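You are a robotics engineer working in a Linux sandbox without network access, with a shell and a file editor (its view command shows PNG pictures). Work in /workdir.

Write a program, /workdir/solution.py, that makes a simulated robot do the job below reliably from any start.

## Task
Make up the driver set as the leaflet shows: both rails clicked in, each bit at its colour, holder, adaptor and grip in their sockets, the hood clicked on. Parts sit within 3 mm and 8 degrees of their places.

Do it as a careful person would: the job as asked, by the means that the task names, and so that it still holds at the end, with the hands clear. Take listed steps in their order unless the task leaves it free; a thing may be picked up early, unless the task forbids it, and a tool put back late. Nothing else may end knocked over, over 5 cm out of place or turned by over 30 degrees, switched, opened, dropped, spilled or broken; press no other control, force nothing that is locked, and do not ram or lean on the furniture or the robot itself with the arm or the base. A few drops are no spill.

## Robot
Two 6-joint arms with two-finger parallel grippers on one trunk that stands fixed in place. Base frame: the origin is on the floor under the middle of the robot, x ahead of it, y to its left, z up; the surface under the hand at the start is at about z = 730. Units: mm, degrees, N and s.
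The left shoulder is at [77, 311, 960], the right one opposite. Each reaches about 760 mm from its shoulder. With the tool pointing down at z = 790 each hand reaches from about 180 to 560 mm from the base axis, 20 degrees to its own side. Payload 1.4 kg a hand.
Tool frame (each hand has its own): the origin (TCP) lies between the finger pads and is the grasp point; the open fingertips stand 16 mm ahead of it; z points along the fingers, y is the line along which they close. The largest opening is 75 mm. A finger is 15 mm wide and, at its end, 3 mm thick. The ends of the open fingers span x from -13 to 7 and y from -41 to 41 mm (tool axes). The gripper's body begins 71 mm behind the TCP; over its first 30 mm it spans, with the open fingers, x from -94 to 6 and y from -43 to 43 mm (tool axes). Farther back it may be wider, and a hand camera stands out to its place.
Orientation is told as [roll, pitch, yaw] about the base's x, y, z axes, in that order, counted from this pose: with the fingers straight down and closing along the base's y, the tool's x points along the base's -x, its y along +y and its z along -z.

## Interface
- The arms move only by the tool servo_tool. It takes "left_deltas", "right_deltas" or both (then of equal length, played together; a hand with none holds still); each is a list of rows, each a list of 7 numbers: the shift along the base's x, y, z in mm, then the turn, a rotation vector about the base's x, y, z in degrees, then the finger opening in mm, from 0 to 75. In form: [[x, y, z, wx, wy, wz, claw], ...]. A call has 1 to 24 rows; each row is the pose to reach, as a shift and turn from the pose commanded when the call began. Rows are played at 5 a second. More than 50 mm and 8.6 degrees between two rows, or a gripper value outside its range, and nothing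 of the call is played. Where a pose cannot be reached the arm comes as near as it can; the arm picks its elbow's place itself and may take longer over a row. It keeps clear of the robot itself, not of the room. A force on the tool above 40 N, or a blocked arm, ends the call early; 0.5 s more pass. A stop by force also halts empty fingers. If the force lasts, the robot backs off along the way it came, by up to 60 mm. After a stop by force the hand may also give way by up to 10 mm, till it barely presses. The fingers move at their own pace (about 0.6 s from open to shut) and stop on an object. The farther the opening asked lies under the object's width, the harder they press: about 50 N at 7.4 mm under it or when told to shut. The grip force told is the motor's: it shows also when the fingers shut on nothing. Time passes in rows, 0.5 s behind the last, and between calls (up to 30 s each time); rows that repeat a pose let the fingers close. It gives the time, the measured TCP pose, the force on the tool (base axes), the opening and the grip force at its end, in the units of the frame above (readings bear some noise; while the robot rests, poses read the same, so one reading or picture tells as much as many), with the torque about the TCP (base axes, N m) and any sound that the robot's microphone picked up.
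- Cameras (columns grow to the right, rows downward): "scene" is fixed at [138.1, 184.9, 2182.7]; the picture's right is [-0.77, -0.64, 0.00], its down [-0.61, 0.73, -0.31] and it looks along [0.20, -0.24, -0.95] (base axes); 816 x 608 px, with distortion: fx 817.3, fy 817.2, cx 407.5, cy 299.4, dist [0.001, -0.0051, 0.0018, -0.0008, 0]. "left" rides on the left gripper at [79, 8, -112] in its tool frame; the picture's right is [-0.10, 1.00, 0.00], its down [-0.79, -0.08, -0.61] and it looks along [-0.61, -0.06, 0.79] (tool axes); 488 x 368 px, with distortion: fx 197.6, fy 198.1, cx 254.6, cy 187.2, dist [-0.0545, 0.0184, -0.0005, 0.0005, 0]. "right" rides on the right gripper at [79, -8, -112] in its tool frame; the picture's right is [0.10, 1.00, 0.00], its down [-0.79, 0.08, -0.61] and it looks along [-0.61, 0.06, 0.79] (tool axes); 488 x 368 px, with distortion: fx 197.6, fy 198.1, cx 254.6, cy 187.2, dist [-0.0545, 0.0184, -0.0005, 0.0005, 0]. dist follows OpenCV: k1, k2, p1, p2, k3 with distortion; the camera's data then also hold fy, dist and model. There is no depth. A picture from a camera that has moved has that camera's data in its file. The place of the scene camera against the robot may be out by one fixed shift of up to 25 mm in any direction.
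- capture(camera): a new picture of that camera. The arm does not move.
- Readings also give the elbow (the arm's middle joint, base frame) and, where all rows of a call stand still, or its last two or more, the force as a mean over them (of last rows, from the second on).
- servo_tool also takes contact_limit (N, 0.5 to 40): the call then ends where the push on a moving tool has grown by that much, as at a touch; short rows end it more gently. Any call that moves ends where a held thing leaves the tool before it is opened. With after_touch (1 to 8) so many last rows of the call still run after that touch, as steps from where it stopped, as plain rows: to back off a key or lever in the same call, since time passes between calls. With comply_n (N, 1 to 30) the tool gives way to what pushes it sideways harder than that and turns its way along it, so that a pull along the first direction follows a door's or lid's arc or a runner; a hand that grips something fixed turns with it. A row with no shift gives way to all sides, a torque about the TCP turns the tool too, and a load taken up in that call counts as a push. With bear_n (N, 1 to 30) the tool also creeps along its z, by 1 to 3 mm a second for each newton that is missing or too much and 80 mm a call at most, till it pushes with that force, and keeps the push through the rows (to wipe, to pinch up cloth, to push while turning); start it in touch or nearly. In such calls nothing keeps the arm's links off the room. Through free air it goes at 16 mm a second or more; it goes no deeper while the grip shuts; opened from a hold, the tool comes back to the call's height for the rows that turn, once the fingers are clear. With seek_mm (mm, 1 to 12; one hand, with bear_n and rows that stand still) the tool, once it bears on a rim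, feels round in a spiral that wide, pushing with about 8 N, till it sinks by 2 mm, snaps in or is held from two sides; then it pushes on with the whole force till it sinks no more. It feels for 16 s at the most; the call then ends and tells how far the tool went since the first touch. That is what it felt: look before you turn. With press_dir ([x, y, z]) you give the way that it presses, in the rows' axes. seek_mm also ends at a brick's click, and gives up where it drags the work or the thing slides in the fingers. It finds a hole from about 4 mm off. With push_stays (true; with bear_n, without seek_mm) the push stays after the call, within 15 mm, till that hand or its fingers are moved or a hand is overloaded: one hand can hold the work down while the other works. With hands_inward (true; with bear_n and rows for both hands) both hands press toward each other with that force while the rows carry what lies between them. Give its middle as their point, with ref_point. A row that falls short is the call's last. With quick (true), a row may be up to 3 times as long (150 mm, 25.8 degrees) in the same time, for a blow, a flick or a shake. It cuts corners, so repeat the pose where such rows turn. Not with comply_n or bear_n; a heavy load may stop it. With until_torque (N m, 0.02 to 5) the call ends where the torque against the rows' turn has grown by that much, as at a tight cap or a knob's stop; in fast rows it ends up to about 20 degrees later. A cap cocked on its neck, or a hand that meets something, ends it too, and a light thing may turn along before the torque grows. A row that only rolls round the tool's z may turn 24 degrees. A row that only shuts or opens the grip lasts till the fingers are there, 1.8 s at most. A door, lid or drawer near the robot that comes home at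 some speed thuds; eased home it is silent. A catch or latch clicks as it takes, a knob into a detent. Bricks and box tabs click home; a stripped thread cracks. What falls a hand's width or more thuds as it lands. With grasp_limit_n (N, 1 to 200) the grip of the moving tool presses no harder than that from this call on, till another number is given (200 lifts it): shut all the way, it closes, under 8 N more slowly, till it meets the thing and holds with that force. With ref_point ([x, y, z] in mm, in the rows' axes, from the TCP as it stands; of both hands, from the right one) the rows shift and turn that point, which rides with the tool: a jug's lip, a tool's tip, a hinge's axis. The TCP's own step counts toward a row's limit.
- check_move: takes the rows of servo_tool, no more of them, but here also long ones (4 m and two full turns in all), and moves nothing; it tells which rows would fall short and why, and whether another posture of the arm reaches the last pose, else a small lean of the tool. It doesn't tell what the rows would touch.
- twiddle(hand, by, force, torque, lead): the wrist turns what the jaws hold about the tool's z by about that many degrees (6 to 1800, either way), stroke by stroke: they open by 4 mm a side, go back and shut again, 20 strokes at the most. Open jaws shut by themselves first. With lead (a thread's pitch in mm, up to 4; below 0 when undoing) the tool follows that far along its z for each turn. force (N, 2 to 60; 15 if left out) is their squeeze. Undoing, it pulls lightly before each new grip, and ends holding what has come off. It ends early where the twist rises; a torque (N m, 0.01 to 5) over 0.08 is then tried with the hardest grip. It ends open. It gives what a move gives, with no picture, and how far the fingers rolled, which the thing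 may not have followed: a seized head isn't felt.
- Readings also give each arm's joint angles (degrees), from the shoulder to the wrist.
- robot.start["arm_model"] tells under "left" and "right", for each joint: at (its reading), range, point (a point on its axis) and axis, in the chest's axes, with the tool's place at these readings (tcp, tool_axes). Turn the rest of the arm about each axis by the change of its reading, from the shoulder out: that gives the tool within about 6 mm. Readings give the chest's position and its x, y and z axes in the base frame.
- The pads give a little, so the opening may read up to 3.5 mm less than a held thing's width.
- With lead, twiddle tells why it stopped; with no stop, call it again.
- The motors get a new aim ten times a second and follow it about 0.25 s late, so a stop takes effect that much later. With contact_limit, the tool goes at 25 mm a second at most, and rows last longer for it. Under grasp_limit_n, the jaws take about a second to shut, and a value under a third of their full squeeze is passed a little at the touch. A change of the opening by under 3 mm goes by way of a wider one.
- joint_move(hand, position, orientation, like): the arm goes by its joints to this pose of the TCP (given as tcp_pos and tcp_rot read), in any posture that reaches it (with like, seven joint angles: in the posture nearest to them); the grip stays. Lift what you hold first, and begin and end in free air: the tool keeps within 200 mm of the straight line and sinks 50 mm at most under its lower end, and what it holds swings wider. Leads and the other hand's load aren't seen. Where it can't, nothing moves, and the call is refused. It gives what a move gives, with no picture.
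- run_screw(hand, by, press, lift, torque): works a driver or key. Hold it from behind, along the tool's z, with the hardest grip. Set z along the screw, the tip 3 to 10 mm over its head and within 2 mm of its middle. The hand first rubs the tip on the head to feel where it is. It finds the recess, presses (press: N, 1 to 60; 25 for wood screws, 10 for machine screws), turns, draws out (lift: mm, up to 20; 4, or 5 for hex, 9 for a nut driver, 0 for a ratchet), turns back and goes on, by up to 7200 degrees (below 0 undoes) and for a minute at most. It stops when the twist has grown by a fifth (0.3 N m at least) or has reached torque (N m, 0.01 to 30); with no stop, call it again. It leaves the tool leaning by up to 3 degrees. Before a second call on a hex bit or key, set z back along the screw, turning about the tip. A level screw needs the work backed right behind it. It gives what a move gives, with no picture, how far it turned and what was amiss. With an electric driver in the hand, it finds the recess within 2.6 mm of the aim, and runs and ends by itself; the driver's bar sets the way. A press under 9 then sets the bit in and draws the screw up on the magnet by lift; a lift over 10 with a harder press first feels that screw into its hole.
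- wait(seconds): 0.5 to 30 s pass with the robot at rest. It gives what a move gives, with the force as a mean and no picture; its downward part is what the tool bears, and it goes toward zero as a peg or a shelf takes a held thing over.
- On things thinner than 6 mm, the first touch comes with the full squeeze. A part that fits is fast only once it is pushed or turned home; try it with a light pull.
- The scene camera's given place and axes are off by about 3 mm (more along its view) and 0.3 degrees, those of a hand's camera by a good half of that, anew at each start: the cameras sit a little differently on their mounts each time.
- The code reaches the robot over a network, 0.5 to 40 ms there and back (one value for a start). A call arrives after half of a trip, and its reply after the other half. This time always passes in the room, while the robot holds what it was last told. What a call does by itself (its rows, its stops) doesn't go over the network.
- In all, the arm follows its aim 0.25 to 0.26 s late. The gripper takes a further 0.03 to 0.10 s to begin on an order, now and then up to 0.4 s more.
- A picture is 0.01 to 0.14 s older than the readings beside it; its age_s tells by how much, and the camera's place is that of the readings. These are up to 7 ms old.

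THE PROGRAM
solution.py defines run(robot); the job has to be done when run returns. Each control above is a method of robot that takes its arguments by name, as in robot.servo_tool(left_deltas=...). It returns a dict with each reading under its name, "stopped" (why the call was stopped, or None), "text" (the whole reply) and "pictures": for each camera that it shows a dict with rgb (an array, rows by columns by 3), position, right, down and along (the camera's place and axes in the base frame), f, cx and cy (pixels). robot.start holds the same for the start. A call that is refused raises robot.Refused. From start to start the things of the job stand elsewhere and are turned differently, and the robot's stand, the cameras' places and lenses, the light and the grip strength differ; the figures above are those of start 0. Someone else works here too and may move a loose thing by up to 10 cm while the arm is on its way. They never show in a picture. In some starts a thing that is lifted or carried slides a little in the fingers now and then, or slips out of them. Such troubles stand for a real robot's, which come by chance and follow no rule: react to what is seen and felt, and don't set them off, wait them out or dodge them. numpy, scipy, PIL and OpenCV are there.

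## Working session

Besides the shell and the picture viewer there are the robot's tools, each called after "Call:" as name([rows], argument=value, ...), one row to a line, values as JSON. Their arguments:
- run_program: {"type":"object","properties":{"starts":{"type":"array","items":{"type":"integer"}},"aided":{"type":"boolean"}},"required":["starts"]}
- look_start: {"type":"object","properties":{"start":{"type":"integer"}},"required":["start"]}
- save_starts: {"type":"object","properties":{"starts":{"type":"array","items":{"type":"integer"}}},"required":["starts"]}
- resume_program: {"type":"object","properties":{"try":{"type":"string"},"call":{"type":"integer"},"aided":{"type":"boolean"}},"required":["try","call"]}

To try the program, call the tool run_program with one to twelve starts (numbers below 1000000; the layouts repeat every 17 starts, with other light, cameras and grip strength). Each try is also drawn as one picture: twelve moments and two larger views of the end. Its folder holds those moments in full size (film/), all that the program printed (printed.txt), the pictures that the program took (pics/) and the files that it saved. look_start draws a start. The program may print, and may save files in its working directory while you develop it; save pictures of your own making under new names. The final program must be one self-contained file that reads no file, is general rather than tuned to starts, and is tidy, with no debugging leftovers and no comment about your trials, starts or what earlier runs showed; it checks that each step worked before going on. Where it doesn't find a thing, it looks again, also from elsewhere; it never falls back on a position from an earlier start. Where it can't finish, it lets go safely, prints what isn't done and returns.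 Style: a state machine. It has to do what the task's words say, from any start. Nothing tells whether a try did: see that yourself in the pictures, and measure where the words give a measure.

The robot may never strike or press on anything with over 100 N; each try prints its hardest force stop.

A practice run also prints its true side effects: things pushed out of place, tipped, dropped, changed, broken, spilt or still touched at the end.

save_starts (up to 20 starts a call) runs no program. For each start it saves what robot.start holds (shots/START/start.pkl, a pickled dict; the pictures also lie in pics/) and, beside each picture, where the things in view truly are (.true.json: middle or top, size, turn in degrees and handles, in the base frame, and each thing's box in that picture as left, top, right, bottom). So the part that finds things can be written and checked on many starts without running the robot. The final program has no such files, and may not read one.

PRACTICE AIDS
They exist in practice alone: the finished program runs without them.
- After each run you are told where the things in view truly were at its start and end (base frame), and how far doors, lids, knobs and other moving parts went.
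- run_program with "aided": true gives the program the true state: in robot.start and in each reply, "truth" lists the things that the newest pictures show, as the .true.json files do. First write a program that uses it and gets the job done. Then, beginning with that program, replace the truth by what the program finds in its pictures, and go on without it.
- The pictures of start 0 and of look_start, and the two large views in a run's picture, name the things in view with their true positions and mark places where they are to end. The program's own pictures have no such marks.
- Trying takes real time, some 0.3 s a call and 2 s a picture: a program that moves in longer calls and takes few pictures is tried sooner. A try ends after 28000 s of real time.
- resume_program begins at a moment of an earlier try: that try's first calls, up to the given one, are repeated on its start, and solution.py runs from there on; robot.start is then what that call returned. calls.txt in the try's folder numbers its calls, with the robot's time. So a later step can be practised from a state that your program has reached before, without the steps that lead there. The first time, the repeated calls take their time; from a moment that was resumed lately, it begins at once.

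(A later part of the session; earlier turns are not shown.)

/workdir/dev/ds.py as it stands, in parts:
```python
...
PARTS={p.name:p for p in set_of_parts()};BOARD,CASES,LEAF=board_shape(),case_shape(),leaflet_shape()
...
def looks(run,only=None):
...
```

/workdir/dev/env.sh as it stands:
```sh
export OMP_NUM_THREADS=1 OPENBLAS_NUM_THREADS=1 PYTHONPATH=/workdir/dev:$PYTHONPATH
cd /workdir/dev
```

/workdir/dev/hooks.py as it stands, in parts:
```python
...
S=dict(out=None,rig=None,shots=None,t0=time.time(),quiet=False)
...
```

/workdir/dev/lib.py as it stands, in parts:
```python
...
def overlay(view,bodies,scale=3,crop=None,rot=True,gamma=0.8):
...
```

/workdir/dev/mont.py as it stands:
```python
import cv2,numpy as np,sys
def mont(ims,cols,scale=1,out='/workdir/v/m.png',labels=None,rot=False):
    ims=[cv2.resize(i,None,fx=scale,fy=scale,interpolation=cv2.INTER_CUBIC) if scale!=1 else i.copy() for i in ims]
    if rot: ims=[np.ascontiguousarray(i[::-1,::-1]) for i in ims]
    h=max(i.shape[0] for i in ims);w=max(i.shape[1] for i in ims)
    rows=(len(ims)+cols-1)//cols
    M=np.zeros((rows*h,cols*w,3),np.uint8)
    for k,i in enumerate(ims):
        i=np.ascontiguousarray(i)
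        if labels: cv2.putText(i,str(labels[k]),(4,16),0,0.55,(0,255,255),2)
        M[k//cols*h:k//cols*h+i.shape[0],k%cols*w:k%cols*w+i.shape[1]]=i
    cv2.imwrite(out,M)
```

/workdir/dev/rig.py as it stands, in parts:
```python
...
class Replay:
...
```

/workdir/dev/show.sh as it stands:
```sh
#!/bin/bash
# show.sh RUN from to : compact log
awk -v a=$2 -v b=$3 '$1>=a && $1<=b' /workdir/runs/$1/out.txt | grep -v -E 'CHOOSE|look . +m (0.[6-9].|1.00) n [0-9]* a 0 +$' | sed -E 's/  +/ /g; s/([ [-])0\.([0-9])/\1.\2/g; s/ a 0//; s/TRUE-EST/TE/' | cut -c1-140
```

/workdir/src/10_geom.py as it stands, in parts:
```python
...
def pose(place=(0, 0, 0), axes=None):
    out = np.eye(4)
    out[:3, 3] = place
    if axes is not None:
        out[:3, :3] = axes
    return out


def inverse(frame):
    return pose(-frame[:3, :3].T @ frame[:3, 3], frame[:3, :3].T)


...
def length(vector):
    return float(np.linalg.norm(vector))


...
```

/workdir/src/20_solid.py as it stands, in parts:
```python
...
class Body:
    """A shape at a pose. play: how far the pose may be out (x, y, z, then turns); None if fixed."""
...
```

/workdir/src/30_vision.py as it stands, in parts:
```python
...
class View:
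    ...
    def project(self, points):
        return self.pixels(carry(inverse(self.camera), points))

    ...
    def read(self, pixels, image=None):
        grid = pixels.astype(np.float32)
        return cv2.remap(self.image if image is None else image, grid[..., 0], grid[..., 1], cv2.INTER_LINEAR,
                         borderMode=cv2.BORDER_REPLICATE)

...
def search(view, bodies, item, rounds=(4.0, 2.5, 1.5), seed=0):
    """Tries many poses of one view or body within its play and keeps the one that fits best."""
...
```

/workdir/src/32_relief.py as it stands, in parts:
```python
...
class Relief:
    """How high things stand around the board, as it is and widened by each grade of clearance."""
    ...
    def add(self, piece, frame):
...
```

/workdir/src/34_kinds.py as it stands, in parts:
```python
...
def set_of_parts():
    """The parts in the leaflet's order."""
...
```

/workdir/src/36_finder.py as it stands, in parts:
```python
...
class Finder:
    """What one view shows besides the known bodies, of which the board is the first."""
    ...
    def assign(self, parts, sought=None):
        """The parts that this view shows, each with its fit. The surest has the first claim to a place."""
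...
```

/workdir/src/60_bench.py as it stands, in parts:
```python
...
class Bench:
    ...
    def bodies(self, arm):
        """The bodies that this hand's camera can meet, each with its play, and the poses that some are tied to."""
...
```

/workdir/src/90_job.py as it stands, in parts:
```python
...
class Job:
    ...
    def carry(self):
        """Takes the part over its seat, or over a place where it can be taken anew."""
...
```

View /workdir/v/a.png

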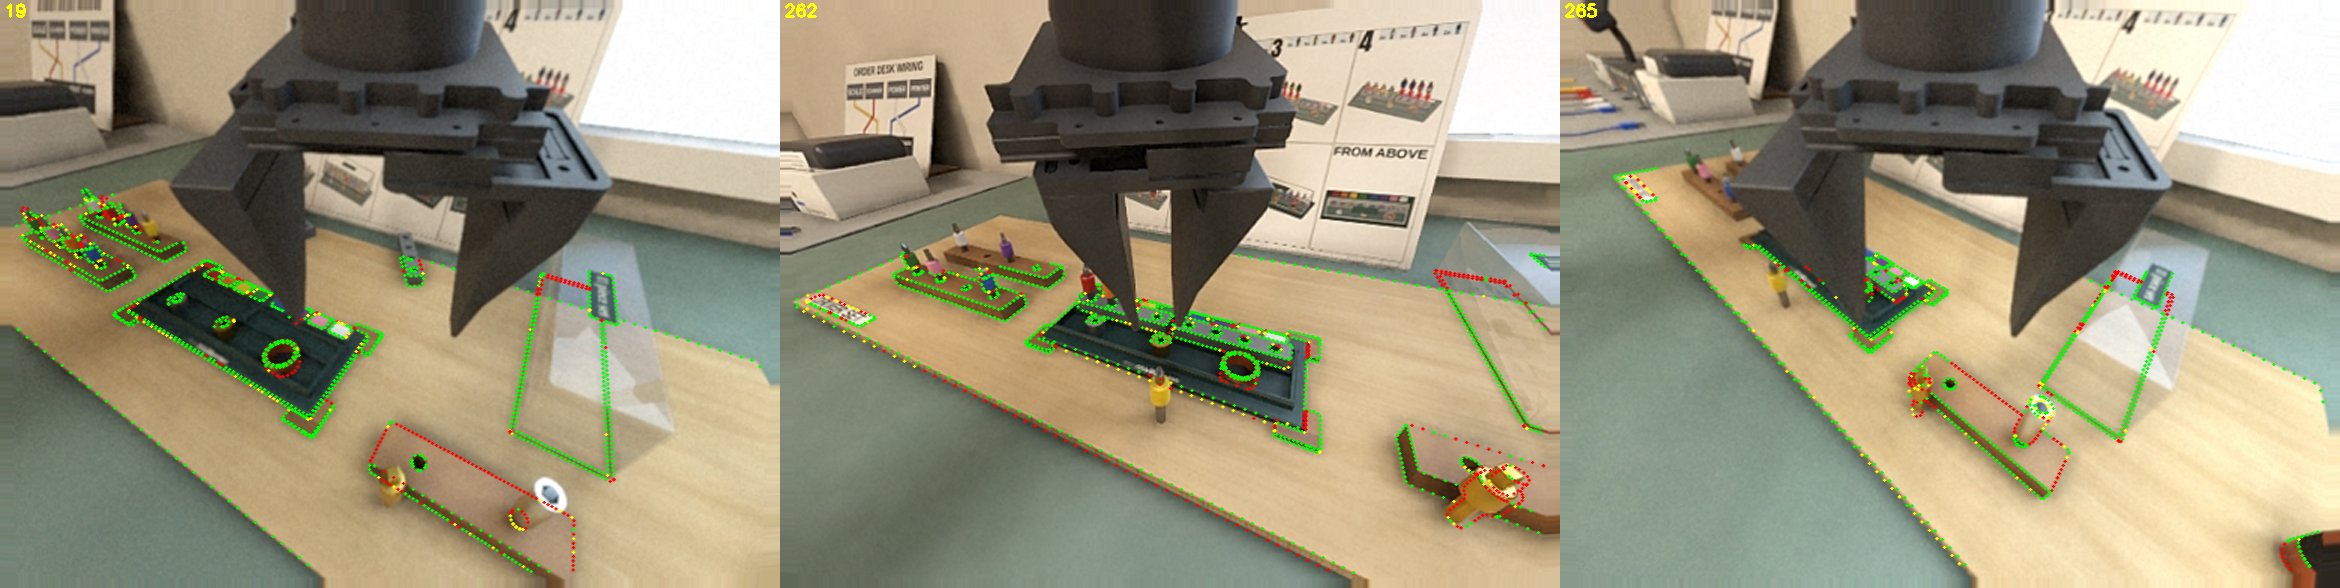

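```bash
. /workdir/dev/env.sh; cat > t40.py <<'EOF'
# all trials of given parts in a look
from ds import *
run,n,names=sys.argv[1],int(sys.argv[2]),sys.argv[3].split(',')
for s,v,B,K,T in looks(run,[n]):
    K=[k for k,q in zip(K,s['parts']) if q[0] not in names]
    F=Finder(v,B+K,Relief(B[0],B[:3]));st=F.settle;ims=[]
    def spy(part,start,*a,**k):
        t=st(part,start,*a,**k);bo=lambda f:carry(inverse(B[0].frame),carry(f,part.middle)).round()
        if t.match>.35 and t.merit>.5: print(part.name,bo(start),'->',bo(t.frame),t.frame[:3,2].round(1),'c%.2f m%.2f merit%.2f rank%.2f n%d thr%.2f'%(t.colour,t.match,t.merit,t.rank,t.seen,t.through),'A'*t.askew,'among'*int(t.among),t.credible)
        return t
    F.settle=spy;P=[q for q in set_of_parts() if q.name in names]
    for q,t in F.assign(P,P[0]): print('GOT',q.name,carry(inverse(B[0].frame),t.centre))
EOF
python3 t40.py 021_start12 262 'yellow bit,adaptor';  python3 t40.py 021_start12 265 'yellow bit,adaptor'; python3 ds.py 021_start12 '[262]' 5 1 '(0,0,330,160)' raw
```

```text
yellow bit [-63. -19.   6.] -> [-63. -18.   6.] [ 0.9  0.4 -0. ] c0.72 m0.40 merit0.69 rank1.49 n33 thr0.00  among False
yellow bit [-52. -13.   6.] -> [-52. -15.   6.] [-0.9 -0.4 -0. ] c0.92 m0.42 merit0.57 rank1.34 n28 thr0.23  among False
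yellow bit [-55. -15.   9.] -> [-61. -18.   4.] [1.  0.3 0.1] c0.71 m0.46 merit0.62 rank1.46 n33 thr0.21 A  False
yellow bit [-75. -23.  25.] -> [-68. -20.  25.] [-0. -0.  1.] c0.99 m0.72 merit1.17 rank2.10 n29 thr0.37   False
yellow bit [-53. -19.   6.] -> [-52. -19.   6.] [-0.5  0.9 -0. ] c1.19 m0.45 merit0.86 rank1.67 n30 thr0.30  among False
yellow bit [-53. -21.   6.] -> [-53. -19.   6.] [-0.3  0.9 -0. ] c1.01 m0.42 merit0.75 rank1.54 n30 thr0.22 A  True
yellow bit [-57. -10.   6.] -> [-55.  -8.   4.] [ 0.4 -0.9 -0.1] c0.71 m0.38 merit0.52 rank1.29 n31 thr0.00 A  False
yellow bit [ -58. -171.   25.] -> [ -59. -171.   25.] [0. 0. 1.] c0.47 m0.53 merit0.75 rank1.77 n54 thr0.00   True
yellow bit [-64. -21.   6.] -> [-62. -19.   6.] [ 0.9  0.5 -0. ] c0.71 m0.39 merit0.66 rank1.46 n33 thr0.21  among False
yellow bit [ -59. -171.   25.] -> [ -59. -171.   25.] [ 0. -0.  1.] c0.47 m0.53 merit0.75 rank1.77 n55 thr0.00   True
adaptor [ -55. -173.   22.] -> [ -56. -173.   22.] [-0. -0.  1.] c1.40 m0.51 merit0.95 rank2.00 n64 thr0.00   True
GOT adaptor [ -55.86 -173.18   22.47]
yellow bit [-63. -19.   6.] -> [-63. -18.   6.] [ 0.9  0.4 -0. ] c0.72 m0.40 merit0.69 rank1.49 n33 thr0.00  among False
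yellow bit [-52. -13.   6.] -> [-52. -15.   6.] [-0.9 -0.4 -0. ] c0.92 m0.42 merit0.57 rank1.34 n28 thr0.23  among False
yellow bit [-55. -15.   9.] -> [-61. -18.   4.] [1.  0.3 0.1] c0.71 m0.46 merit0.62 rank1.46 n33 thr0.21 A  False
yellow bit [-75. -23.  25.] -> [-68. -20.  25.] [-0. -0.  1.] c0.99 m0.72 merit1.17 rank2.10 n29 thr0.37   False
yellow bit [-53. -19.   6.] -> [-52. -19.   6.] [-0.5  0.9 -0. ] c1.19 m0.45 merit0.86 rank1.67 n30 thr0.30  among False
yellow bit [-53. -21.   6.] -> [-53. -19.   6.] [-0.3  0.9 -0. ] c1.01 m0.42 merit0.75 rank1.54 n30 thr0.22 A  True
yellow bit [-57. -10.   6.] -> [-55.  -8.   4.] [ 0.4 -0.9 -0.1] c0.71 m0.38 merit0.52 rank1.29 n31 thr0.00 A  False
yellow bit [-64. -21.   6.] -> [-62. -19.   6.] [ 0.9  0.5 -0. ] c0.71 m0.39 merit0.66 rank1.46 n33 thr0.21  among False
yellow bit [-68. -23.  25.] -> [-67. -20.  25.] [-0.  0.  1.] c1.13 m0.77 merit1.23 rank2.12 n23 thr0.00   True
yellow bit [-62.  -5.   6.] -> [-61.  -3.   6.] [0.3 0.9 0. ] c1.16 m0.59 merit1.00 rank1.81 n24 thr0.00   False
yellow bit [-57.   7.   6.] -> [-58.   8.   6.] [-0.3 -1.  -0. ] c0.93 m0.41 merit0.79 rank1.45 n20 thr0.00   False
yellow bit [-58.  13.   6.] -> [-59.   6.   6.] [-0.3 -1.  -0. ] c0.79 m0.48 merit0.80 rank1.51 n20 thr0.00   False
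yellow bit [-62.   1.   6.] -> [-62.  -3.   6.] [ 0.3  0.9 -0. ] c1.16 m0.58 merit0.99 rank1.79 n23 thr0.00   False
yellow bit [-63.   3.   6.] -> [-62.  -2.   4.] [ 0.3  1.  -0. ] c1.09 m0.59 merit0.88 rank1.66 n21 thr0.00 A  False
yellow bit [-66. -16.  25.] -> [-67. -20.  25.] [ 0. -0.  1.] c1.12 m0.77 merit1.23 rank2.12 n23 thr0.00   True
yellow bit [ -60. -174.   25.] -> [ -59. -174.   25.] [0. 0. 1.] c0.66 m0.46 merit0.77 rank1.52 n24 thr0.05   True
adaptor [-61.   3.   6.] -> [-57.   7.   7.] [-0.3 -1.   0. ] c1.41 m0.37 merit0.76 rank1.47 n26 thr0.00   False
adaptor [-57.   9.   6.] -> [-57.   7.   6.] [-0.3 -1.   0. ] c1.42 m0.36 merit0.75 rank1.46 n26 thr0.00   False
GOT yellow bit [-67.15 -20.07  24.68]
```

View /workdir/v/a.png

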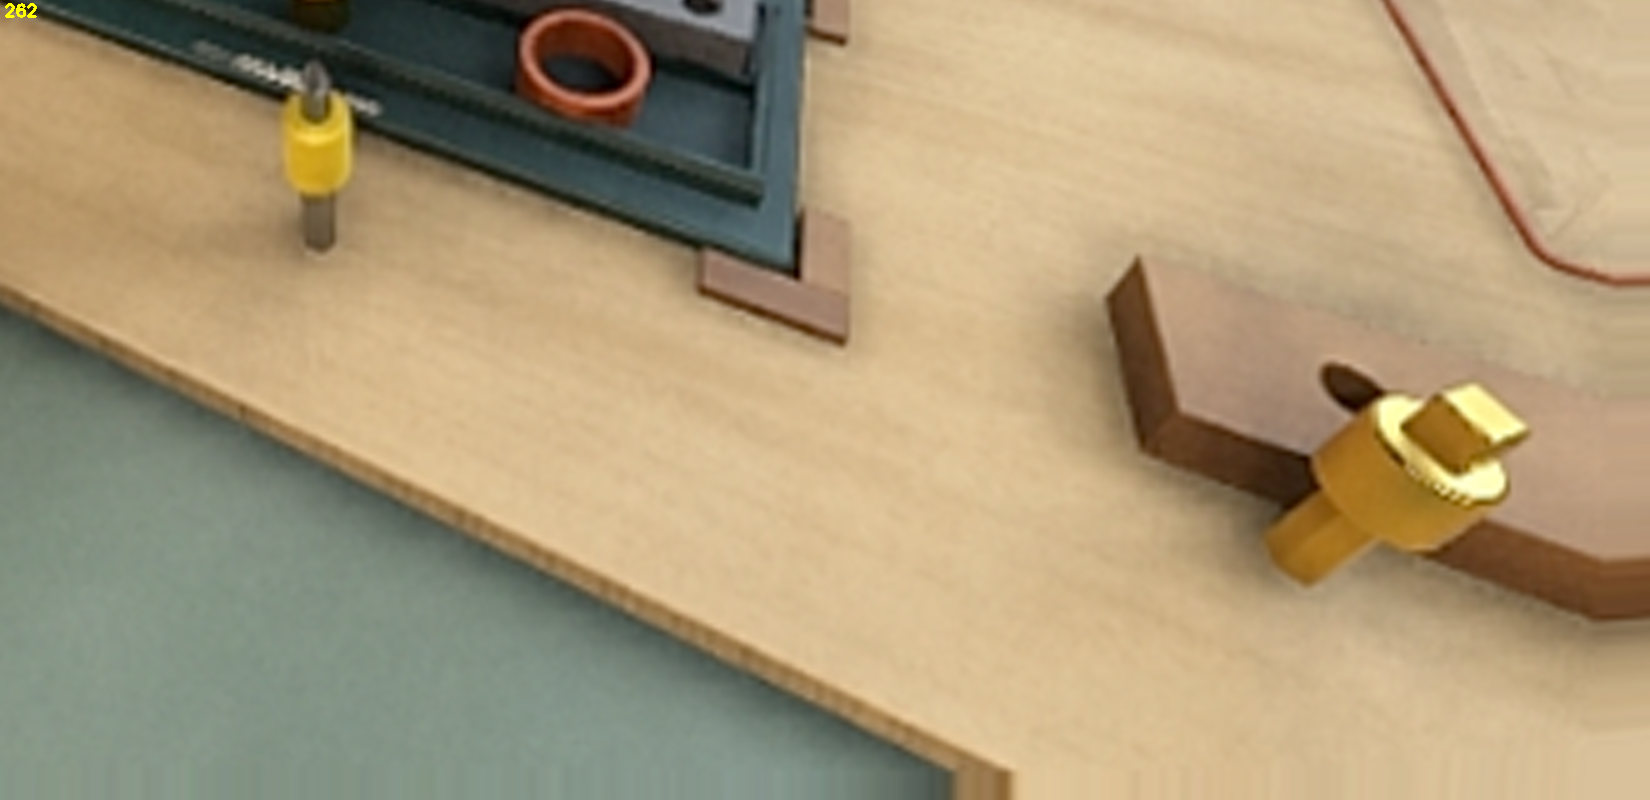

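```bash
. /workdir/dev/env.sh; cat rig.py | head -60; cat > t41.py <<'EOF'
# replay a run and show the finder's trials at given calls
from lib import *
import hooks
from rig import Replay,Halt
R=Replay(sys.argv[1]);ns=eval(sys.argv[2]);hooks.S['quiet']=True
st=Finder.settle
def spy(self,part,start,*a,**k):
    t=st(self,part,start,*a,**k);bo=lambda f:carry(inverse(self.bodies[0].frame),carry(f,part.middle)).round()
    if R.n in ns and t.match>.25 and t.merit>.5: print(R.n,part.name,bo(start),'->',bo(t.frame),t.frame[:3,2].round(1),'c%.2f m%.2f merit%.2f rank%.2f n%d thr%.2f s%.2f'%(t.colour,t.match,t.merit,t.rank,t.seen,t.through,t.sight),'A'*t.askew,'among'*int(t.among),t.credible)
    if R.n>max(ns): sys.exit()
    return t
Finder.settle=spy
try: run(R)
except Halt as e: print(e)
EOF
timeout 500 python3 t41.py 021_start12 '[262,265]'
```

```text
# development only: a robot wrapper that logs all calls, and one that plays them back
import pickle,os,time
class Rig:
    def __init__(s,robot):
        s.robot=robot;s.start=robot.start;s.Refused=robot.Refused;s.last=dict(robot.start);s.f=open('calls.pkl','wb');s.n=0
        pickle.dump(('start',{},dict(robot.start)),s.f)
    def __getattr__(s,name):
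        if name.startswith('__') or name=='replay': raise AttributeError(name)
        def call(**kw):
            s.n+=1;t0=time.time()
            try: o=getattr(s.robot,name)(**kw)
            except s.Refused as e:
                pickle.dump((name,kw,{'refused':str(e)}),s.f);s.f.flush();raise
            s.last=dict(o);s.last['real']=time.time()-t0;pickle.dump((name,kw,s.last),s.f);s.f.flush();return o
        return call
def load(p):
    out=[]
    with open(p,'rb') as f:
        while True:
            try: out.append(pickle.load(f))
            except (EOFError,pickle.UnpicklingError): return out
class Halt(BaseException): pass
class Replay:
    replay=True
    class Refused(Exception): pass
    def __init__(s,run,stop=10**9): s.C=load(f'/workdir/runs/{run}/calls.pkl');s.start=s.last=s.C[0][2];s.n=0;s.stop=stop
    def __getattr__(s,name):
        if name.startswith('__'): raise AttributeError(name)
        def call(**kw):
            if s.n>=s.stop or s.n+1>=len(s.C): raise Halt('end at %d'%s.n)
            if s.C[s.n+1][0]!=name: raise Halt('diverged at %d: %s, was %s'%(s.n+1,name,s.C[s.n+1][0]))
            s.n+=1;o=s.last=s.C[s.n][2]
            if 'refused' in o: raise s.Refused(o['refused'])
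            return o
        return call
262 adaptor [ -57. -172.   23.] -> [ -57. -172.   23.] [ 0. -0.  1.] c1.44 m0.46 merit0.90 rank1.93 n64 thr0.00 s1.00   False
262 adaptor [ -55. -173.   22.] -> [ -56. -173.   22.] [-0. -0.  1.] c1.40 m0.51 merit0.95 rank2.00 n64 thr0.00 s1.00   True
262 adaptor [ -46. -184.   20.] -> [ -47. -182.   22.] [-0.7  0.7  0.1] c0.80 m0.34 merit0.55 rank1.49 n67 thr0.00 s1.00 A among False
262 yellow bit [-66. -19.  25.] -> [-68. -20.  25.] [-0. -0.  1.] c0.99 m0.72 merit1.17 rank2.10 n29 thr0.37 s1.00   False
262 yellow bit [-63. -19.   6.] -> [-63. -18.   6.] [ 0.9  0.4 -0. ] c0.72 m0.40 merit0.69 rank1.49 n33 thr0.00 s1.00  among False
262 yellow bit [-52. -13.   6.] -> [-52. -15.   6.] [-0.9 -0.4 -0. ] c0.92 m0.42 merit0.57 rank1.34 n28 thr0.23 s1.00  among False
262 yellow bit [-55. -15.   9.] -> [-63. -18.   7.] [0.9 0.4 0.2] c0.84 m0.39 merit0.56 rank1.36 n34 thr0.21 s1.00 A  False
262 yellow bit [-43. -10.  12.] -> [-50. -14.   8.] [-0.9 -0.3 -0.3] c0.99 m0.33 merit0.55 rank1.25 n28 thr0.31 s1.00 A  False
262 yellow bit [-75. -23.  25.] -> [-68. -20.  25.] [-0. -0.  1.] c0.99 m0.72 merit1.17 rank2.10 n29 thr0.37 s1.00   False
262 yellow bit [-53. -19.   6.] -> [-52. -19.   6.] [-0.5  0.9 -0. ] c1.19 m0.45 merit0.86 rank1.67 n30 thr0.30 s1.00  among False
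262 yellow bit [-59.  -8.   6.] -> [-57. -10.   6.] [ 0.3 -0.9  0. ] c0.71 m0.34 merit0.62 rank1.34 n29 thr0.00 s1.00   False
262 yellow bit [-54. -20.   6.] -> [-54. -20.   7.] [-0.4  0.9  0. ] c0.95 m0.34 merit0.64 rank1.38 n31 thr0.22 s1.00 A  False
262 yellow bit [-58.  -8.   6.] -> [-56.  -8.   5.] [ 0.4 -0.9 -0. ] c0.71 m0.36 merit0.56 rank1.31 n31 thr0.00 s1.00 A  False
262 yellow bit [ -58. -171.   25.] -> [ -59. -171.   25.] [0. 0. 1.] c0.47 m0.53 merit0.75 rank1.77 n54 thr0.00 s1.00   True
262 yellow bit [-64. -21.   6.] -> [-62. -19.   6.] [ 0.9  0.5 -0. ] c0.71 m0.39 merit0.66 rank1.46 n33 thr0.21 s1.00  among False
262 yellow bit [ -59. -171.   25.] -> [ -59. -171.   25.] [ 0. -0.  1.] c0.47 m0.53 merit0.75 rank1.77 n55 thr0.00 s1.00   True
265 adaptor [ -57. -172.   23.] -> [ -56. -173.   23.] [0. 0. 1.] c-0.63 m0.81 merit0.53 rank1.26 n12 thr0.43 s1.00   False
265 adaptor [-61.   3.   6.] -> [-57.   7.   7.] [-0.3 -1.   0. ] c1.41 m0.37 merit0.76 rank1.47 n26 thr0.00 s1.00   False
265 adaptor [-68. -23.  22.] -> [-69. -24.  23.] [-0.  0.  1.] c0.90 m0.32 merit0.71 rank1.42 n30 thr0.00 s1.00   False
265 adaptor [-57.   9.   6.] -> [-57.   7.   6.] [-0.3 -1.   0. ] c1.42 m0.36 merit0.75 rank1.46 n26 thr0.00 s1.00   False
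265 adaptor [-66. -14.  22.] -> [-66. -17.  23.] [0. 0. 1.] c1.02 m0.48 merit0.92 rank1.73 n29 thr0.00 s1.00   True
```

```bash
. /workdir/dev/env.sh; ./show.sh 021_start8 20 199 | cut -c1-120 | head -130
```

```text
21 SURVEY None None
23 found grip [-91.2 -327.8 25.1] [.00 -.00 1.00] .50 .75 False False
23 APPROACH rail None
23 pick left l15 t59 False [76.9]
27 doubt rail 131.00 .36
27 found rail [203.7 60.0 -2.0] [.00 -1.00 .00] .54 .73 False False
27 APPROACH rail left
27 pick right l34 t-30 False [18.1]
32 doubt rail 103.00 .75
32 doubt rail 74.00 .58
32 found rail [202.8 59.5 -2.0] [.00 1.00 -.00] .65 .77 False False
32 APPROACH rail right
32 pick right l34 t-30 False [23.2]
34 doubt rail 144.00 .68
34 found rail [202.8 59.0 -2.0] [-.00 1.00 .00] .64 .68 False False
34 GRASP rail right
36 align [.56 -1.01 -3.8 .81 .42 -.22] 2.79
37 trimmed [-.38 .24 -.10 .20 .17 .14]
38 align [.83 .97 -.39 .84 .76 2.2] 1.03
39 trimmed [.37 .47 -.45 .26 .29 .23]
42 shut 13.00 [-9.2 -7.0 29.5]
44 look r m .94 n 215 held .23 TE [-1.00 1.7 .68] tilt 56/121
44 slid rail [-10.0 .26 -14.7 .07 .01 -.11] .23 .65 52.00 45.00
44 CARRY rail right
44 way 206.33 [-68.0 60.0 28.2] l34 t-31 [74.9]
46 look r m .85 n 424 held .48 TE [10.2 1.9 -14.0] tilt 57/122
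46 SET_DOWN rail right
48 look r m .87 n 350 held .42 TE [9.6 2.0 -14.9] tilt 57/121
48 align [1.5 1.10 2.2 .15 -.62 -.05] .85
49 trimmed [.02 .02 .32 .06 -.02 -.03]
50 LET_GO rail right
54 FIND rail right
54 SURVEY rail right
56 SURVEY rail right
58 found rail [-55.4 66.6 9.7] [.04 -.95 -.30] 1.34 .63 True False
58 APPROACH rail right
58 pick right l22 t-17 False [125.5]
60 doubt rail 114.00 .44
60 GRASP rail right
62 align [.56 -2.3 -.03 -.40 -1.6 -.42] 1.68
64 trimmed [.14 .08 .08 .13 -.32 -.09]
66 shut 13.00 [3.2 -7.0 20.8]
68 look r m .91 n 435 held .56 TE [-.15 3.6 .81] tilt 73/109
68 CARRY rail right
68 way 10.51 [-34.0 -300.0 .00] l20 t56 [62.6]
71 look r m .92 n 550 held .61 TE [3.1 -1.20 .08] tilt 148/34
71 slid rail [-1.5 -.06 -3.9 .02 -.01 .37] .61 .77 78.00 68.00
71 CARRY rail right
71 way 11.22 [-34.0 -300.0 .00] l20 t55 [62.6]
73 look r m .94 n 551 held .79 TE [3.4 3.4 -1.5] tilt 148/34
73 SET_DOWN rail right
75 look r m .83 n 447 held .61 TE [2.6 3.0 -.87] tilt 147/35
75 align [-2.4 4.0 -1.13 .52 .53 .21] 1.09
77 trimmed [-.23 .16 -.20 .11 .20 -.00]
78 LET_GO rail right
82 found rail [-27.5 -302.8 7.0] [.00 -.00 1.00] 1.27 .63 False False
82 APPROACH rail right
82 pick right l20 t0 True [118.6]
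84 doubt rail 139.00 .21
84 FIND rail right
84 SURVEY rail right
86 SURVEY rail right
88 found rail [-28.0 -302.4 7.0] [.00 -.00 -1.00] 1.50 .63 False False
88 APPROACH rail right
88 pick right l19 t0 False [119.0]
90 doubt rail 80.00 .37
90 GRASP rail right
92 align [-1.33 -2.8 1.6 -.28 -.34 .05] 2.48
95 trimmed [.32 -.03 .34 .19 -.20 .00]
96 shut 14.90 [.71 -.00 13.9]
98 look r m .90 n 566 held .89 TE [-.31 -.80 -.30] tilt 180/179
98 CARRY rail right
98 way 20.79 [-34.0 -307.0 8.0] l19 t55 [63.3]
100 look r m .93 n 572 held .94 TE [-.12 -.25 -.21] tilt 124/125
100 SET_DOWN rail right
102 look r m .84 n 447 held .74 TE [-.78 -.27 .51] tilt 124/125
102 align [-2.8 -.31 .49 .66 .31 -.40] .73
103 trimmed [-.05 -.17 -.15 .13 -.16 -.04]
104 LET_GO rail right
108 found rail [-34.5 -291.2 8.0] [.00 1.00 .00] 1.34 .62 False False
108 APPROACH rail right
108 pick right l19 t0 False [113.5]
110 doubt rail 81.00 .29
110 FIND rail right
110 SURVEY rail right
112 SURVEY rail right
114 found rail [-33.7 -289.9 7.1] [.00 .00 -1.00] 1.50 .60 False False
114 APPROACH rail right
114 pick right l19 t0 False [114.1]
116 doubt rail 80.00 .36
116 GRASP rail right
118 align [2.4 -.67 1.49 -.15 -.26 -.20] 2.02
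126 trimmed [.48 .02 -.39 -.04 .04 -.03]
127 shut 14.90 [1.20 -.00 14.9]
129 look r m .90 n 555 held .89 TE [.41 -.80 -.42] tilt 179/180
129 CARRY rail right
129 way 20.79 [-34.0 -307.0 8.0] l20 t55 [62.4]
131 look r m .93 n 560 held .93 TE [.83 .18 -.35] tilt 124/125
131 SET_DOWN rail right
133 look r m .84 n 443 held .80 TE [-.10 .17 -.00] tilt 124/125
133 align [-2.1 1.13 .98 .57 .32 -.41] .69
135 trimmed [.29 .16 .18 .07 -.16 -.03]
136 LET_GO rail right
140 found rail [-34.2 -292.7 8.0] [.00 1.00 -.00] 1.33 .67 False False
140 APPROACH rail right
140 pick right l19 t0 False [113.8]
142 doubt rail 79.00 .24
142 FIND rail right
142 SURVEY rail right
144 SURVEY rail right
146 SURVEY rail right
148 found rail [-34.1 -293.2 8.0] [-.00 -1.00 .00] 1.50 .82 False False
148 APPROACH rail right
148 pick right l20 t0 False [104.0]
150 doubt rail 71.00 .32
150 GRASP rail right
152 align [4.6 .42 2.3 -.13 -.76 .22] 3.59
156 trimmed [.32 .19 -.21 -.13 .10 -.04]
157 align [.17 -.45 -.35 -.51 .38 -.40] .45
157 trimmed [.12 -.32 -.24 -.13 .09 -.06]
158 shut 14.90 [-13.0 7.0 26.3]
160 look r m .91 n 551 held .51 TE [.27 -.83 -.86] tilt 179/90
160 CARRY rail right
160 way 10.64 [-34.0 -300.0 .00] l20 t-55 [49.3]
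162 look r m .79 n 120 held .44 TE [.93 -1.00 -.14] tilt 123/35
162 SET_DOWN rail right
164 look r m .58 n 45 held .25 TE [.86 -.30 -1.02] tilt 123/35
164 slid rail [.39 -.51 1.10 -.13 .01 -.18] .25 .53 57.00 49.00
164 align [.26 .81 .73 -.33 -.97 -.26] .67
167 trimmed [.07 .09 .17 -.06 -.17 .03]
```

```bash
. /workdir/dev/env.sh; cat > t42.py <<'EOF'
# crops about a part: raw and with overlay
from ds import *
run,ns,name=sys.argv[1],eval(sys.argv[2]),sys.argv[3];ims=[];L=[];R=int(sys.argv[4]) if len(sys.argv)>4 else 55
for s,v,B,K,T in looks(run,ns):
    k=[(length((v.frame@b.frame if b.on_hand else b.frame)[:3,3]-v.frame[:3,3]),i) for i,(b,q) in enumerate(zip(K,s['parts'])) if q[0]==name]
    if k and min(k)[0]<150: b=K[min(k)[1]];c=carry(v.frame@b.frame if b.on_hand else b.frame,PARTS[name].middle)
    else: c=min((carry(f,PARTS[n].middle) for n,f,_ in T if n==name),key=lambda c:length(c-v.frame[:3,3]))
    x,y=v.project(c);x=np.clip(x,R,520-R);y=np.clip(y,R*.75,392-R*.75)
    for bb in ([Body(BOARD,pose((0,0,-1e4)))],B+K)[:1+(len(sys.argv)<6)]: ims.append(cv2.resize(overlay(v,bb,220/R,(x-R,y-R*.75,x+R,y+R*.75)),(440,330)));L.append(s['n'])
mont(ims,4,1,'/workdir/v/a.png',L)
EOF
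python3 t42.py 021_start8 '[27,32,34,36,44,82,108,110]' rail
```

```text
(no output)
```

View /workdir/v/a.png

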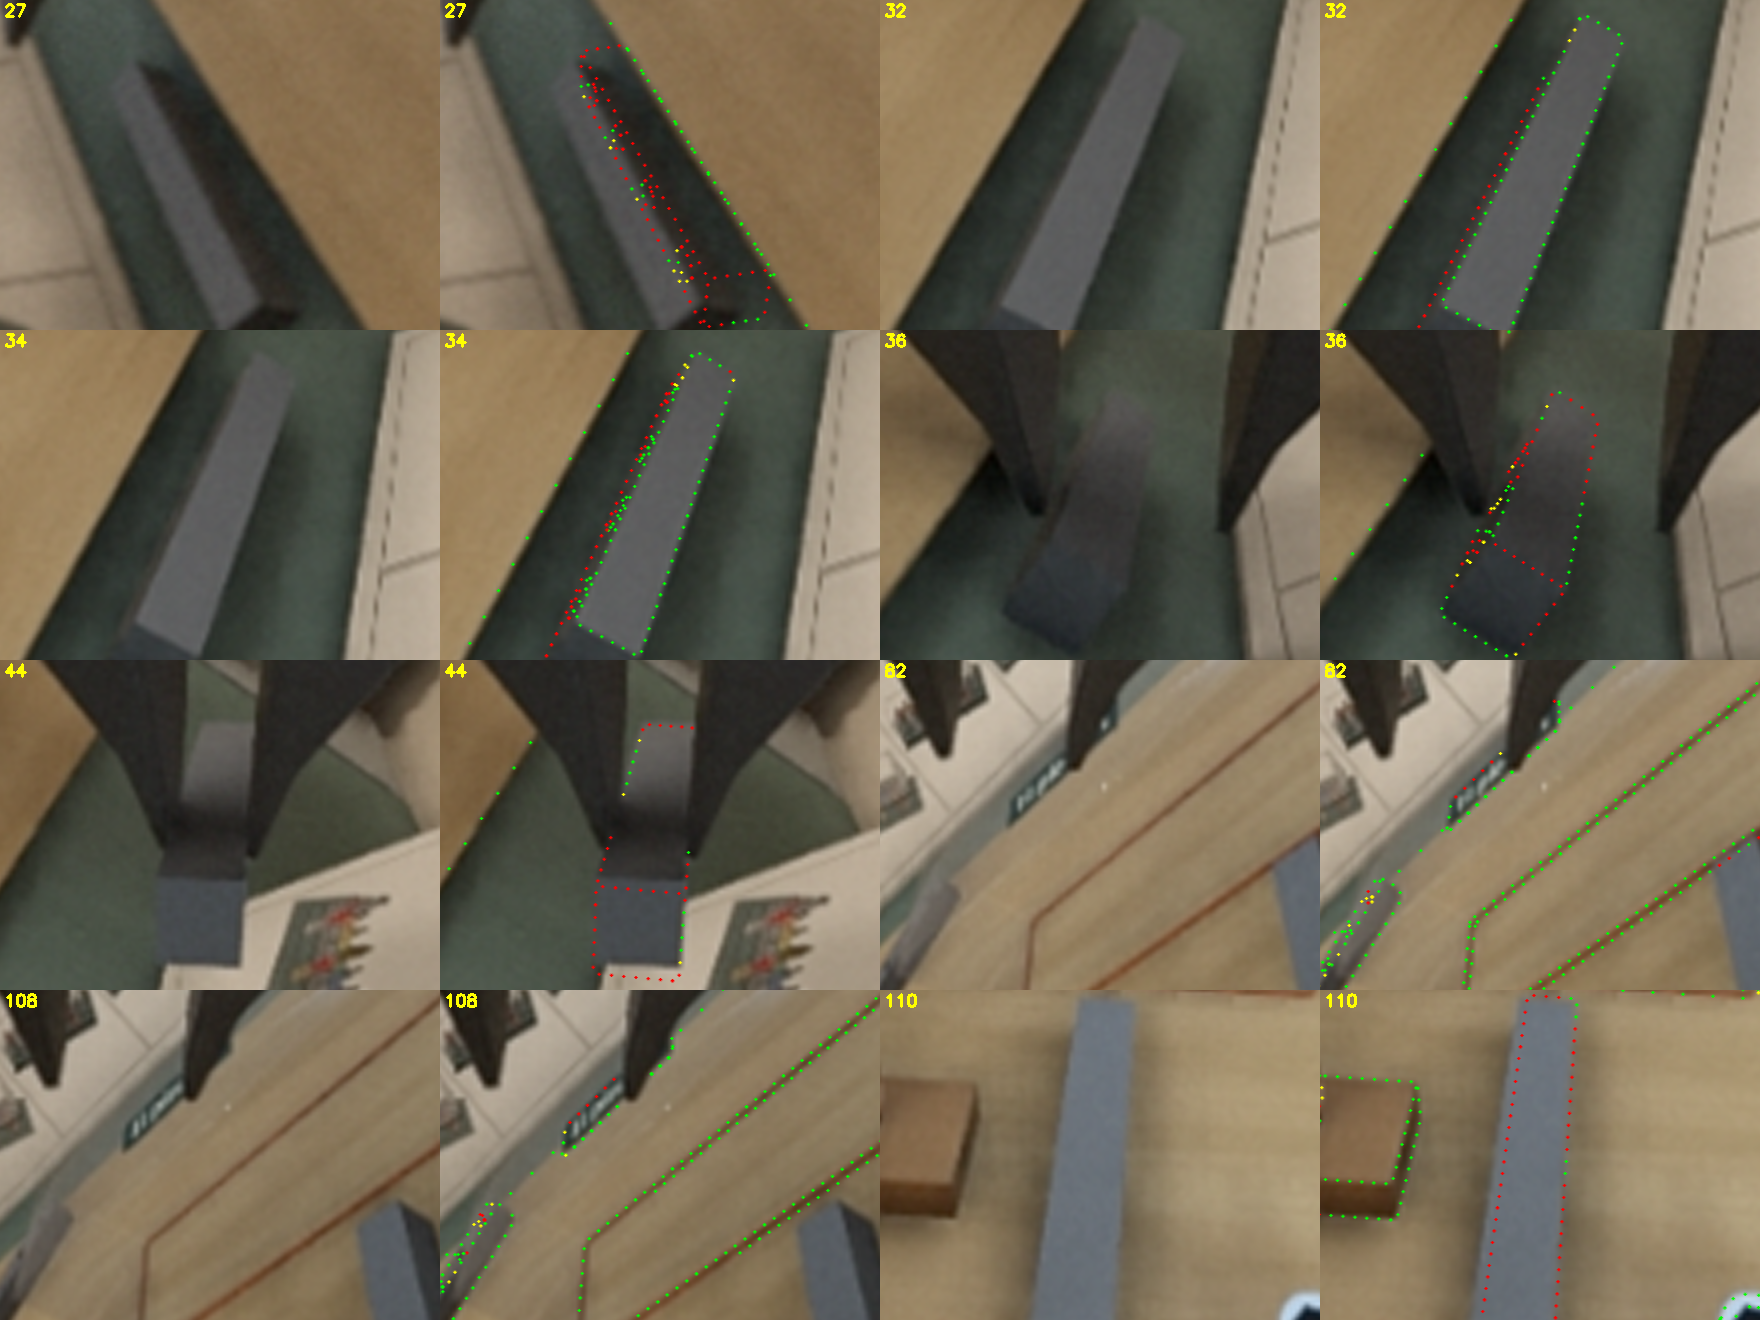

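```bash
. /workdir/dev/env.sh; cat > t43.py <<'EOF'
# slides: the error before and after; openings by part
import glob,re,sys,collections
op=collections.defaultdict(list)
for f in sorted(glob.glob('/workdir/runs/%s_start*/out.txt'%sys.argv[1])):
    L=open(f).read().splitlines();te=None;o=collections.defaultdict(set)
    for i,l in enumerate(L):
        if 'TRUE-EST' in l: te=re.search(r'TRUE-EST (\[.*?\])',l).group(1)
        if ' slid ' in l and len(sys.argv)>2:
            nx=next((re.search(r'TRUE-EST (\[.*?\])',m).group(1) if 'TRUE-EST' in m else '-' for m in L[i+1:] if 'TRUE-EST' in m or 'LET_GO' in m),'-')
            print(f.split('/')[3][9:],re.sub(r'(\d\.\d)\d',r'\1',l.split(']')[0]+']'),l.split(']')[1],'|',re.sub(r'(\d\.\d)\d',r'\1',te+'->'+nx))
        if ' GRASP ' in l: name=l.split()[-2]+l.split()[-1][0]
        if ' shut ' in l: o[name].add(float(l.split()[2]))
    print(f.split('/')[3],{k:sorted(v) for k,v in o.items()})
EOF
python3 t43.py 021 s
```

```text
12 51 slid rail [-0.7 0.0 -2.4 0.0 -0.0 0.1]  0.50 0.63 122.00 122.00 | [0.8 3.0 -1.2]->[-0.0 -0.4 -0.4]
12 51 slid rail [-1.7 -0.0 2.2 -0.1 -2.9 -0.3]  0.63 0.79 122.00 122.00 | [0.8 3.0 -1.2]->[-0.0 -0.4 -0.4]
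12 74 slid rail [-0.5 0.0 -0.9 0.0 0.0 -0.0]  0.72 0.90 125.00 125.00 | [-0.3 -1.2 -0.4]->[-0.7 -1.7 -0.6]
12 257 slid yellow bit [-0.2 -0.0 -0.8 0.0 0.0 -0.0]  0.39 0.60 27.90 30.90 | [-1.2 -1.1 0.8]->-
12 652 slid holder [-0.8 -0.0 -1.3 0.0 -0.0 -0.0]  0.49 0.63 45.25 45.25 | [0.4 1.4 -0.1]->[1.4 0.3 -0.9]
021_start12 {'raill': [14.8], 'railr': [14.8], 'bitl': [10.3, 10.5, 10.7], 'bitr': [11.5], 'holderr': [10.7], 'adaptorr': [10.7], 'gripr': [18.9], 'hoodr': [57.6]}
13 417 slid adaptor [0.4 0.2 0.7 0.0 -0.0 -0.0]  0.58 0.71 49.40 48.40 | [-0.8 1.1 -0.2]->[-1.7 -0.2 0.7]
13 490 slid hood [-1.2 0.4 -3.4 -0.1 -0.0 0.4]  0.46 0.68 173.00 160.00 | [-0.3 -1.1 -0.3]->[-0.5 -1.9 -3.4]
13 637 slid hood [0.9 -0.1 2.5 0.0 0.0 -0.0]  0.67 0.86 175.00 177.00 | [0.7 -3.9 -2.7]->[-0.9 -0.8 -0.1]
021_start13 {'railr': [14.7, 15.0], 'raill': [14.7], 'bitl': [10.5], 'bitr': [10.5], 'holderr': [10.5], 'adaptorr': [11.5], 'gripr': [18.5], 'hoodr': [57.7, 58.1]}
021_start14 {'railr': [0.0], 'raill': [0.0]}
15 58 slid rail [-0.6 -0.1 -2.0 -0.1 0.0 -0.1]  0.33 0.62 82.00 81.00 | [-2.4 -0.2 2.7]->[0.0 -0.8 -1.0]
15 58 slid rail [0.9 -0.0 -3.6 0.0 -0.0 0.2]  0.62 0.77 81.00 83.00 | [-2.4 -0.2 2.7]->[0.0 -0.8 -1.0]
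021_start15 {'railr': [0.0, 12.9, 13.2]}
5 157 slid rail [-0.3 0.4 -3.9 0.0 1.9 0.5]  0.40 0.67 177.00 180.00 | [-1.7 0.1 1.3]->[0.9 -0.9 -0.6]
5 227 slid orange bit [0.0 -0.0 0.1 0.0 -0.0 -0.0]  0.60 0.71 36.30 34.00 | [0.3 -1.0 -0.6]->[0.3 -1.5 -0.3]
5 443 slid white bit [-0.5 -0.0 -1.3 -0.0 0.0 0.0]  0.52 0.74 32.50 30.50 | [0.7 0.1 -0.2]->[-0.3 0.3 -2.1]
5 498 slid adaptor [0.5 0.0 0.9 -0.0 -0.0 0.0]  0.52 0.63 44.00 45.00 | [0.0 0.3 -0.1]->[-0.5 -0.6 0.3]
021_start5 {'railr': [14.6, 14.9, 15.1], 'bitl': [10.4, 10.6], 'bitr': [10.6, 10.7], 'holderr': [10.7], 'adaptorr': [11.4], 'gripr': [19.0], 'hoodr': [57.7]}
7 39 slid rail [-5.3 0.0 -5.8 -0.0 0.0 -0.1]  0.16 0.55 86.00 78.00 | [0.6 4.1 1.0]->[-0.0 4.7 -5.3]
7 99 slid rail [-0.7 -0.1 -2.0 -0.1 0.1 -0.0]  0.34 0.67 114.00 113.00 | [0.3 2.7 0.5]->[0.1 1.8 -0.7]
7 163 slid red bit [-0.5 0.1 -1.2 0.0 -0.0 -0.0]  0.41 0.70 27.90 28.20 | [0.4 1.3 0.2]->[-1.6 -1.3 -1.6]
7 229 slid orange bit [-0.1 -0.1 -0.8 -0.1 -0.0 0.0]  0.35 0.50 27.00 30.30 | [0.1 0.2 -0.1]->[-0.1 0.1 -0.6]
021_start7 {'railr': [14.9, 15.2], 'bitl': [10.5], 'holderr': [10.5], 'adaptorr': [11.5], 'gripr': [18.9, 19.2], 'hoodr': [58.0]}
8 44 slid rail [-10.0 0.2 -14.7 0.0 0.0 -0.1]  0.23 0.65 52.00 45.00 | [-1.0 1.7 0.6]->[10.2 1.9 -14.0]
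8 71 slid rail [-1.5 -0.0 -3.9 0.0 -0.0 0.3]  0.61 0.77 78.00 68.00 | [3.1 -1.2 0.0]->[3.4 3.4 -1.5]
8 164 slid rail [0.3 -0.5 1.1 -0.1 0.0 -0.1]  0.25 0.53 57.00 49.00 | [0.8 -0.3 -1.0]->-
021_start8 {'railr': [13.0, 14.9]}
9 124 slid orange bit [0.2 -0.0 0.7 0.0 -0.0 -0.0]  0.50 0.73 32.50 29.20 | [0.5 -0.4 -0.8]->[-0.2 -0.9 0.5]
9 245 slid purple bit [0.5 -0.1 1.0 -0.0 -0.0 0.0]  0.57 0.76 34.70 34.70 | [-0.4 -0.5 0.5]->[-0.0 0.6 0.5]
9 279 slid pink bit [0.9 -0.0 1.6 -0.0 -0.0 0.0]  0.29 0.52 25.70 24.60 | [-0.7 -0.0 -0.2]->[-0.3 0.0 1.4]
9 305 slid white bit [0.2 -0.0 0.3 -0.0 -0.0 0.0]  0.52 0.64 39.50 39.50 | [0.1 -0.3 0.7]->[-0.9 -0.0 1.0]
9 307 slid white bit [-0.2 -0.0 -0.3 0.0 -0.0 -0.0]  0.73 0.85 39.50 39.50 | [-0.9 -0.0 1.0]->[-0.3 -0.4 0.7]
021_start9 {'railr': [14.6], 'raill': [15.0], 'bitl': [10.5], 'holderr': [10.5], 'adaptorr': [11.6], 'gripr': [19.0], 'hoodr': [57.8]}
```

```bash
. /workdir/dev/env.sh; ./show.sh 021_start14 20 110 | cut -c1-110 | grep -v trimmed| head -60; echo; ./show.sh 021_start15 20 104 | cut -c1-120 | grep -v trimmed | head -70
```

```text
21 found hood [90.1 -202.4 30.0] [-.00 -.00 1.00] 1.38 .86 False False
21 SURVEY None None
23 found grip [-42.3 -354.9 25.0] [-.00 .00 1.00] .37 .89 False False
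23 APPROACH rail None
23 pick right l25 t-43 False [8.2]
26 doubt rail 118.00 .22
26 found rail [201.0 21.1 -2.1] [.00 1.00 -.00] .42 .76 False False
26 APPROACH rail right
26 pick right l35 t-39 False [11.1]
29 doubt rail 121.00 .70
29 found rail [205.0 19.5 -2.1] [.00 1.00 -.00] .50 .70 False False
29 GRASP rail right
31 align [-.00 -1.8 -17.8 .38 1.6 .18] 12.55
40 look r m .58 n 13 a 3 
40 align [6.7 -.64 2.1 .01 1.9 .45] 4.93
49 align [4.4 .41 -1.45 -1.33 4.6 2.7] 3.47
55 shut .00 [.35 -.00 12.3]
55 SETBACK the jaws are empty
55 RECOVER rail right
57 FIND rail right
57 SURVEY rail right
59 doubt rail 151.00 .59
59 found rail [71.1 -27.5 7.1] [-.00 -.00 1.00] .98 .60 False False
59 SURVEY rail right
61 SURVEY rail right
63 doubt hood 127.00 .52
63 SURVEY rail right
65 doubt hood 103.00 .54
65 SURVEY rail right
67 found rail [234.6 17.1 -2.0] [.00 1.00 -.00] .66 .78 False False
67 APPROACH rail right
67 FIND rail right
67 SURVEY rail right
69 doubt hood 31.00 .21
69 SURVEY rail right
71 SURVEY rail right
73 SURVEY rail right
75 SURVEY rail right
77 SURVEY rail right
79 SURVEY rail right
81 SURVEY rail right
83 found hood [89.5 -202.5 30.1] [.00 .00 1.00] .91 .75 False False
83 SURVEY rail right
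85 SURVEY rail right
87 SURVEY rail right
90 SURVEY rail right
93 SURVEY rail right
95 SURVEY rail right
98 SURVEY rail right
101 SURVEY rail right
103 SURVEY rail right
105 SURVEY rail right
107 SURVEY rail right
110 SURVEY rail right

21 SURVEY None None
23 found grip [-80.5 -326.8 25.0] [.00 -.00 1.00] .47 .85 False False
23 APPROACH rail None
23 pick right l42 t0 True [29.8]
25 doubt rail 139.00 .73
25 doubt rail 84.00 .20
25 found rail [173.4 65.3 7.0] [-.00 -.00 1.00] .92 .73 False False
25 FIND rail right
25 SURVEY rail right
27 found rail [183.3 -24.8 6.7] [.11 -.53 .84] .57 .71 True False
27 APPROACH rail right
27 pick right l7 t-57 False [71.2]
29 doubt rail 139.00 .22
29 found rail [191.7 -28.0 4.0] [-.06 -.42 .90] .43 .67 True False
29 APPROACH rail right
29 pick right l15 t34 False [52.9]
32 doubt rail 183.00 .78
32 found rail [192.6 -26.6 4.0] [-.09 -.34 .94] .37 .77 True False
32 GRASP rail right
34 align [2.9 -.12 -4.0 -.92 -1.6 .37] 3.50
43 align [.98 .41 -1.05 .17 .42 1.9] 1.09
45 shut .00 [20.7 -7.0 13.4]
45 SETBACK the jaws are empty
45 RECOVER rail right
47 FIND rail right
47 SURVEY rail right
49 doubt hood 80.00 .50
49 found rail [208.8 -23.9 -2.0] [-.00 1.00 -.00] .69 .79 False False
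49 APPROACH rail right
49 pick right l20 t29 False [22.6]
51 doubt rail 124.00 .81
51 found rail [208.6 -23.4 -1.9] [-.00 1.00 -.00] .39 .81 False False
51 GRASP rail right
53 align [.85 -.65 -1.20 -.35 .08 .71] 1.13
56 shut 13.20 [9.7 -7.0 15.3]
58 look r m .99 n 92 held .33 TE [-2.4 -.25 2.7] tilt 62/60
58 slid rail [-.69 -.15 -2.0 -.11 .04 -.11] .33 .62 82.00 81.00
58 slid rail [.95 -.08 -3.6 .01 -.01 .21] .62 .77 81.00 83.00
58 CARRY rail right
58 way 19.36 [-75.0 -140.0 8.0] l19 t0 [43.1]
60 look r m .88 n 357 held .78 TE [.09 -.88 -1.05] tilt 91/90
60 SET_DOWN rail right
62 look r m .89 n 485 held .70 TE [-.27 -.74 -1.24] tilt 91/90
62 align [-.27 1.20 1.23 .15 -.27 .50] .48
63 LET_GO rail right
67 FIND rail right
67 SURVEY rail right
69 found rail [-67.8 -141.5 8.0] [-.00 1.00 -.00] 1.26 .64 False False
69 APPROACH rail right
69 pick right l19 t0 False [59.9]
71 doubt rail 82.00 .36
71 GRASP rail right
73 align [1.6 -.45 1.44 .30 -.01 -.13] 1.52
75 shut 12.90 [3.2 7.0 20.1]
77 look r m .89 n 476 held .93 TE [-.03 -.30 -.69] tilt 90/89
77 CARRY rail right
77 way 11.39 [68.0 -140.0 .00] l19 t-55 [34.2]
79 look r m .90 n 268 held .69 TE [-.75 -.10 -1.02] tilt 35/35
79 SET_DOWN rail right
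81 look r m .76 n 321 held .56 TE [.42 .25 .40] tilt 35/35
81 align [-2.6 -1.8 -.88 -.86 .71 -.18] .97
83 LET_GO rail right
87 found rail [68.4 -149.5 8.1] [-.00 1.00 .00] 1.39 .92 False False
87 APPROACH rail right
87 pick right l19 t0 False [92.1]
89 doubt rail 77.00 .24
89 FIND rail right
89 SURVEY rail right
91 found rail [67.9 -150.1 8.1] [-.00 1.00 -.00] 1.50 .70 False False
91 APPROACH rail right
```

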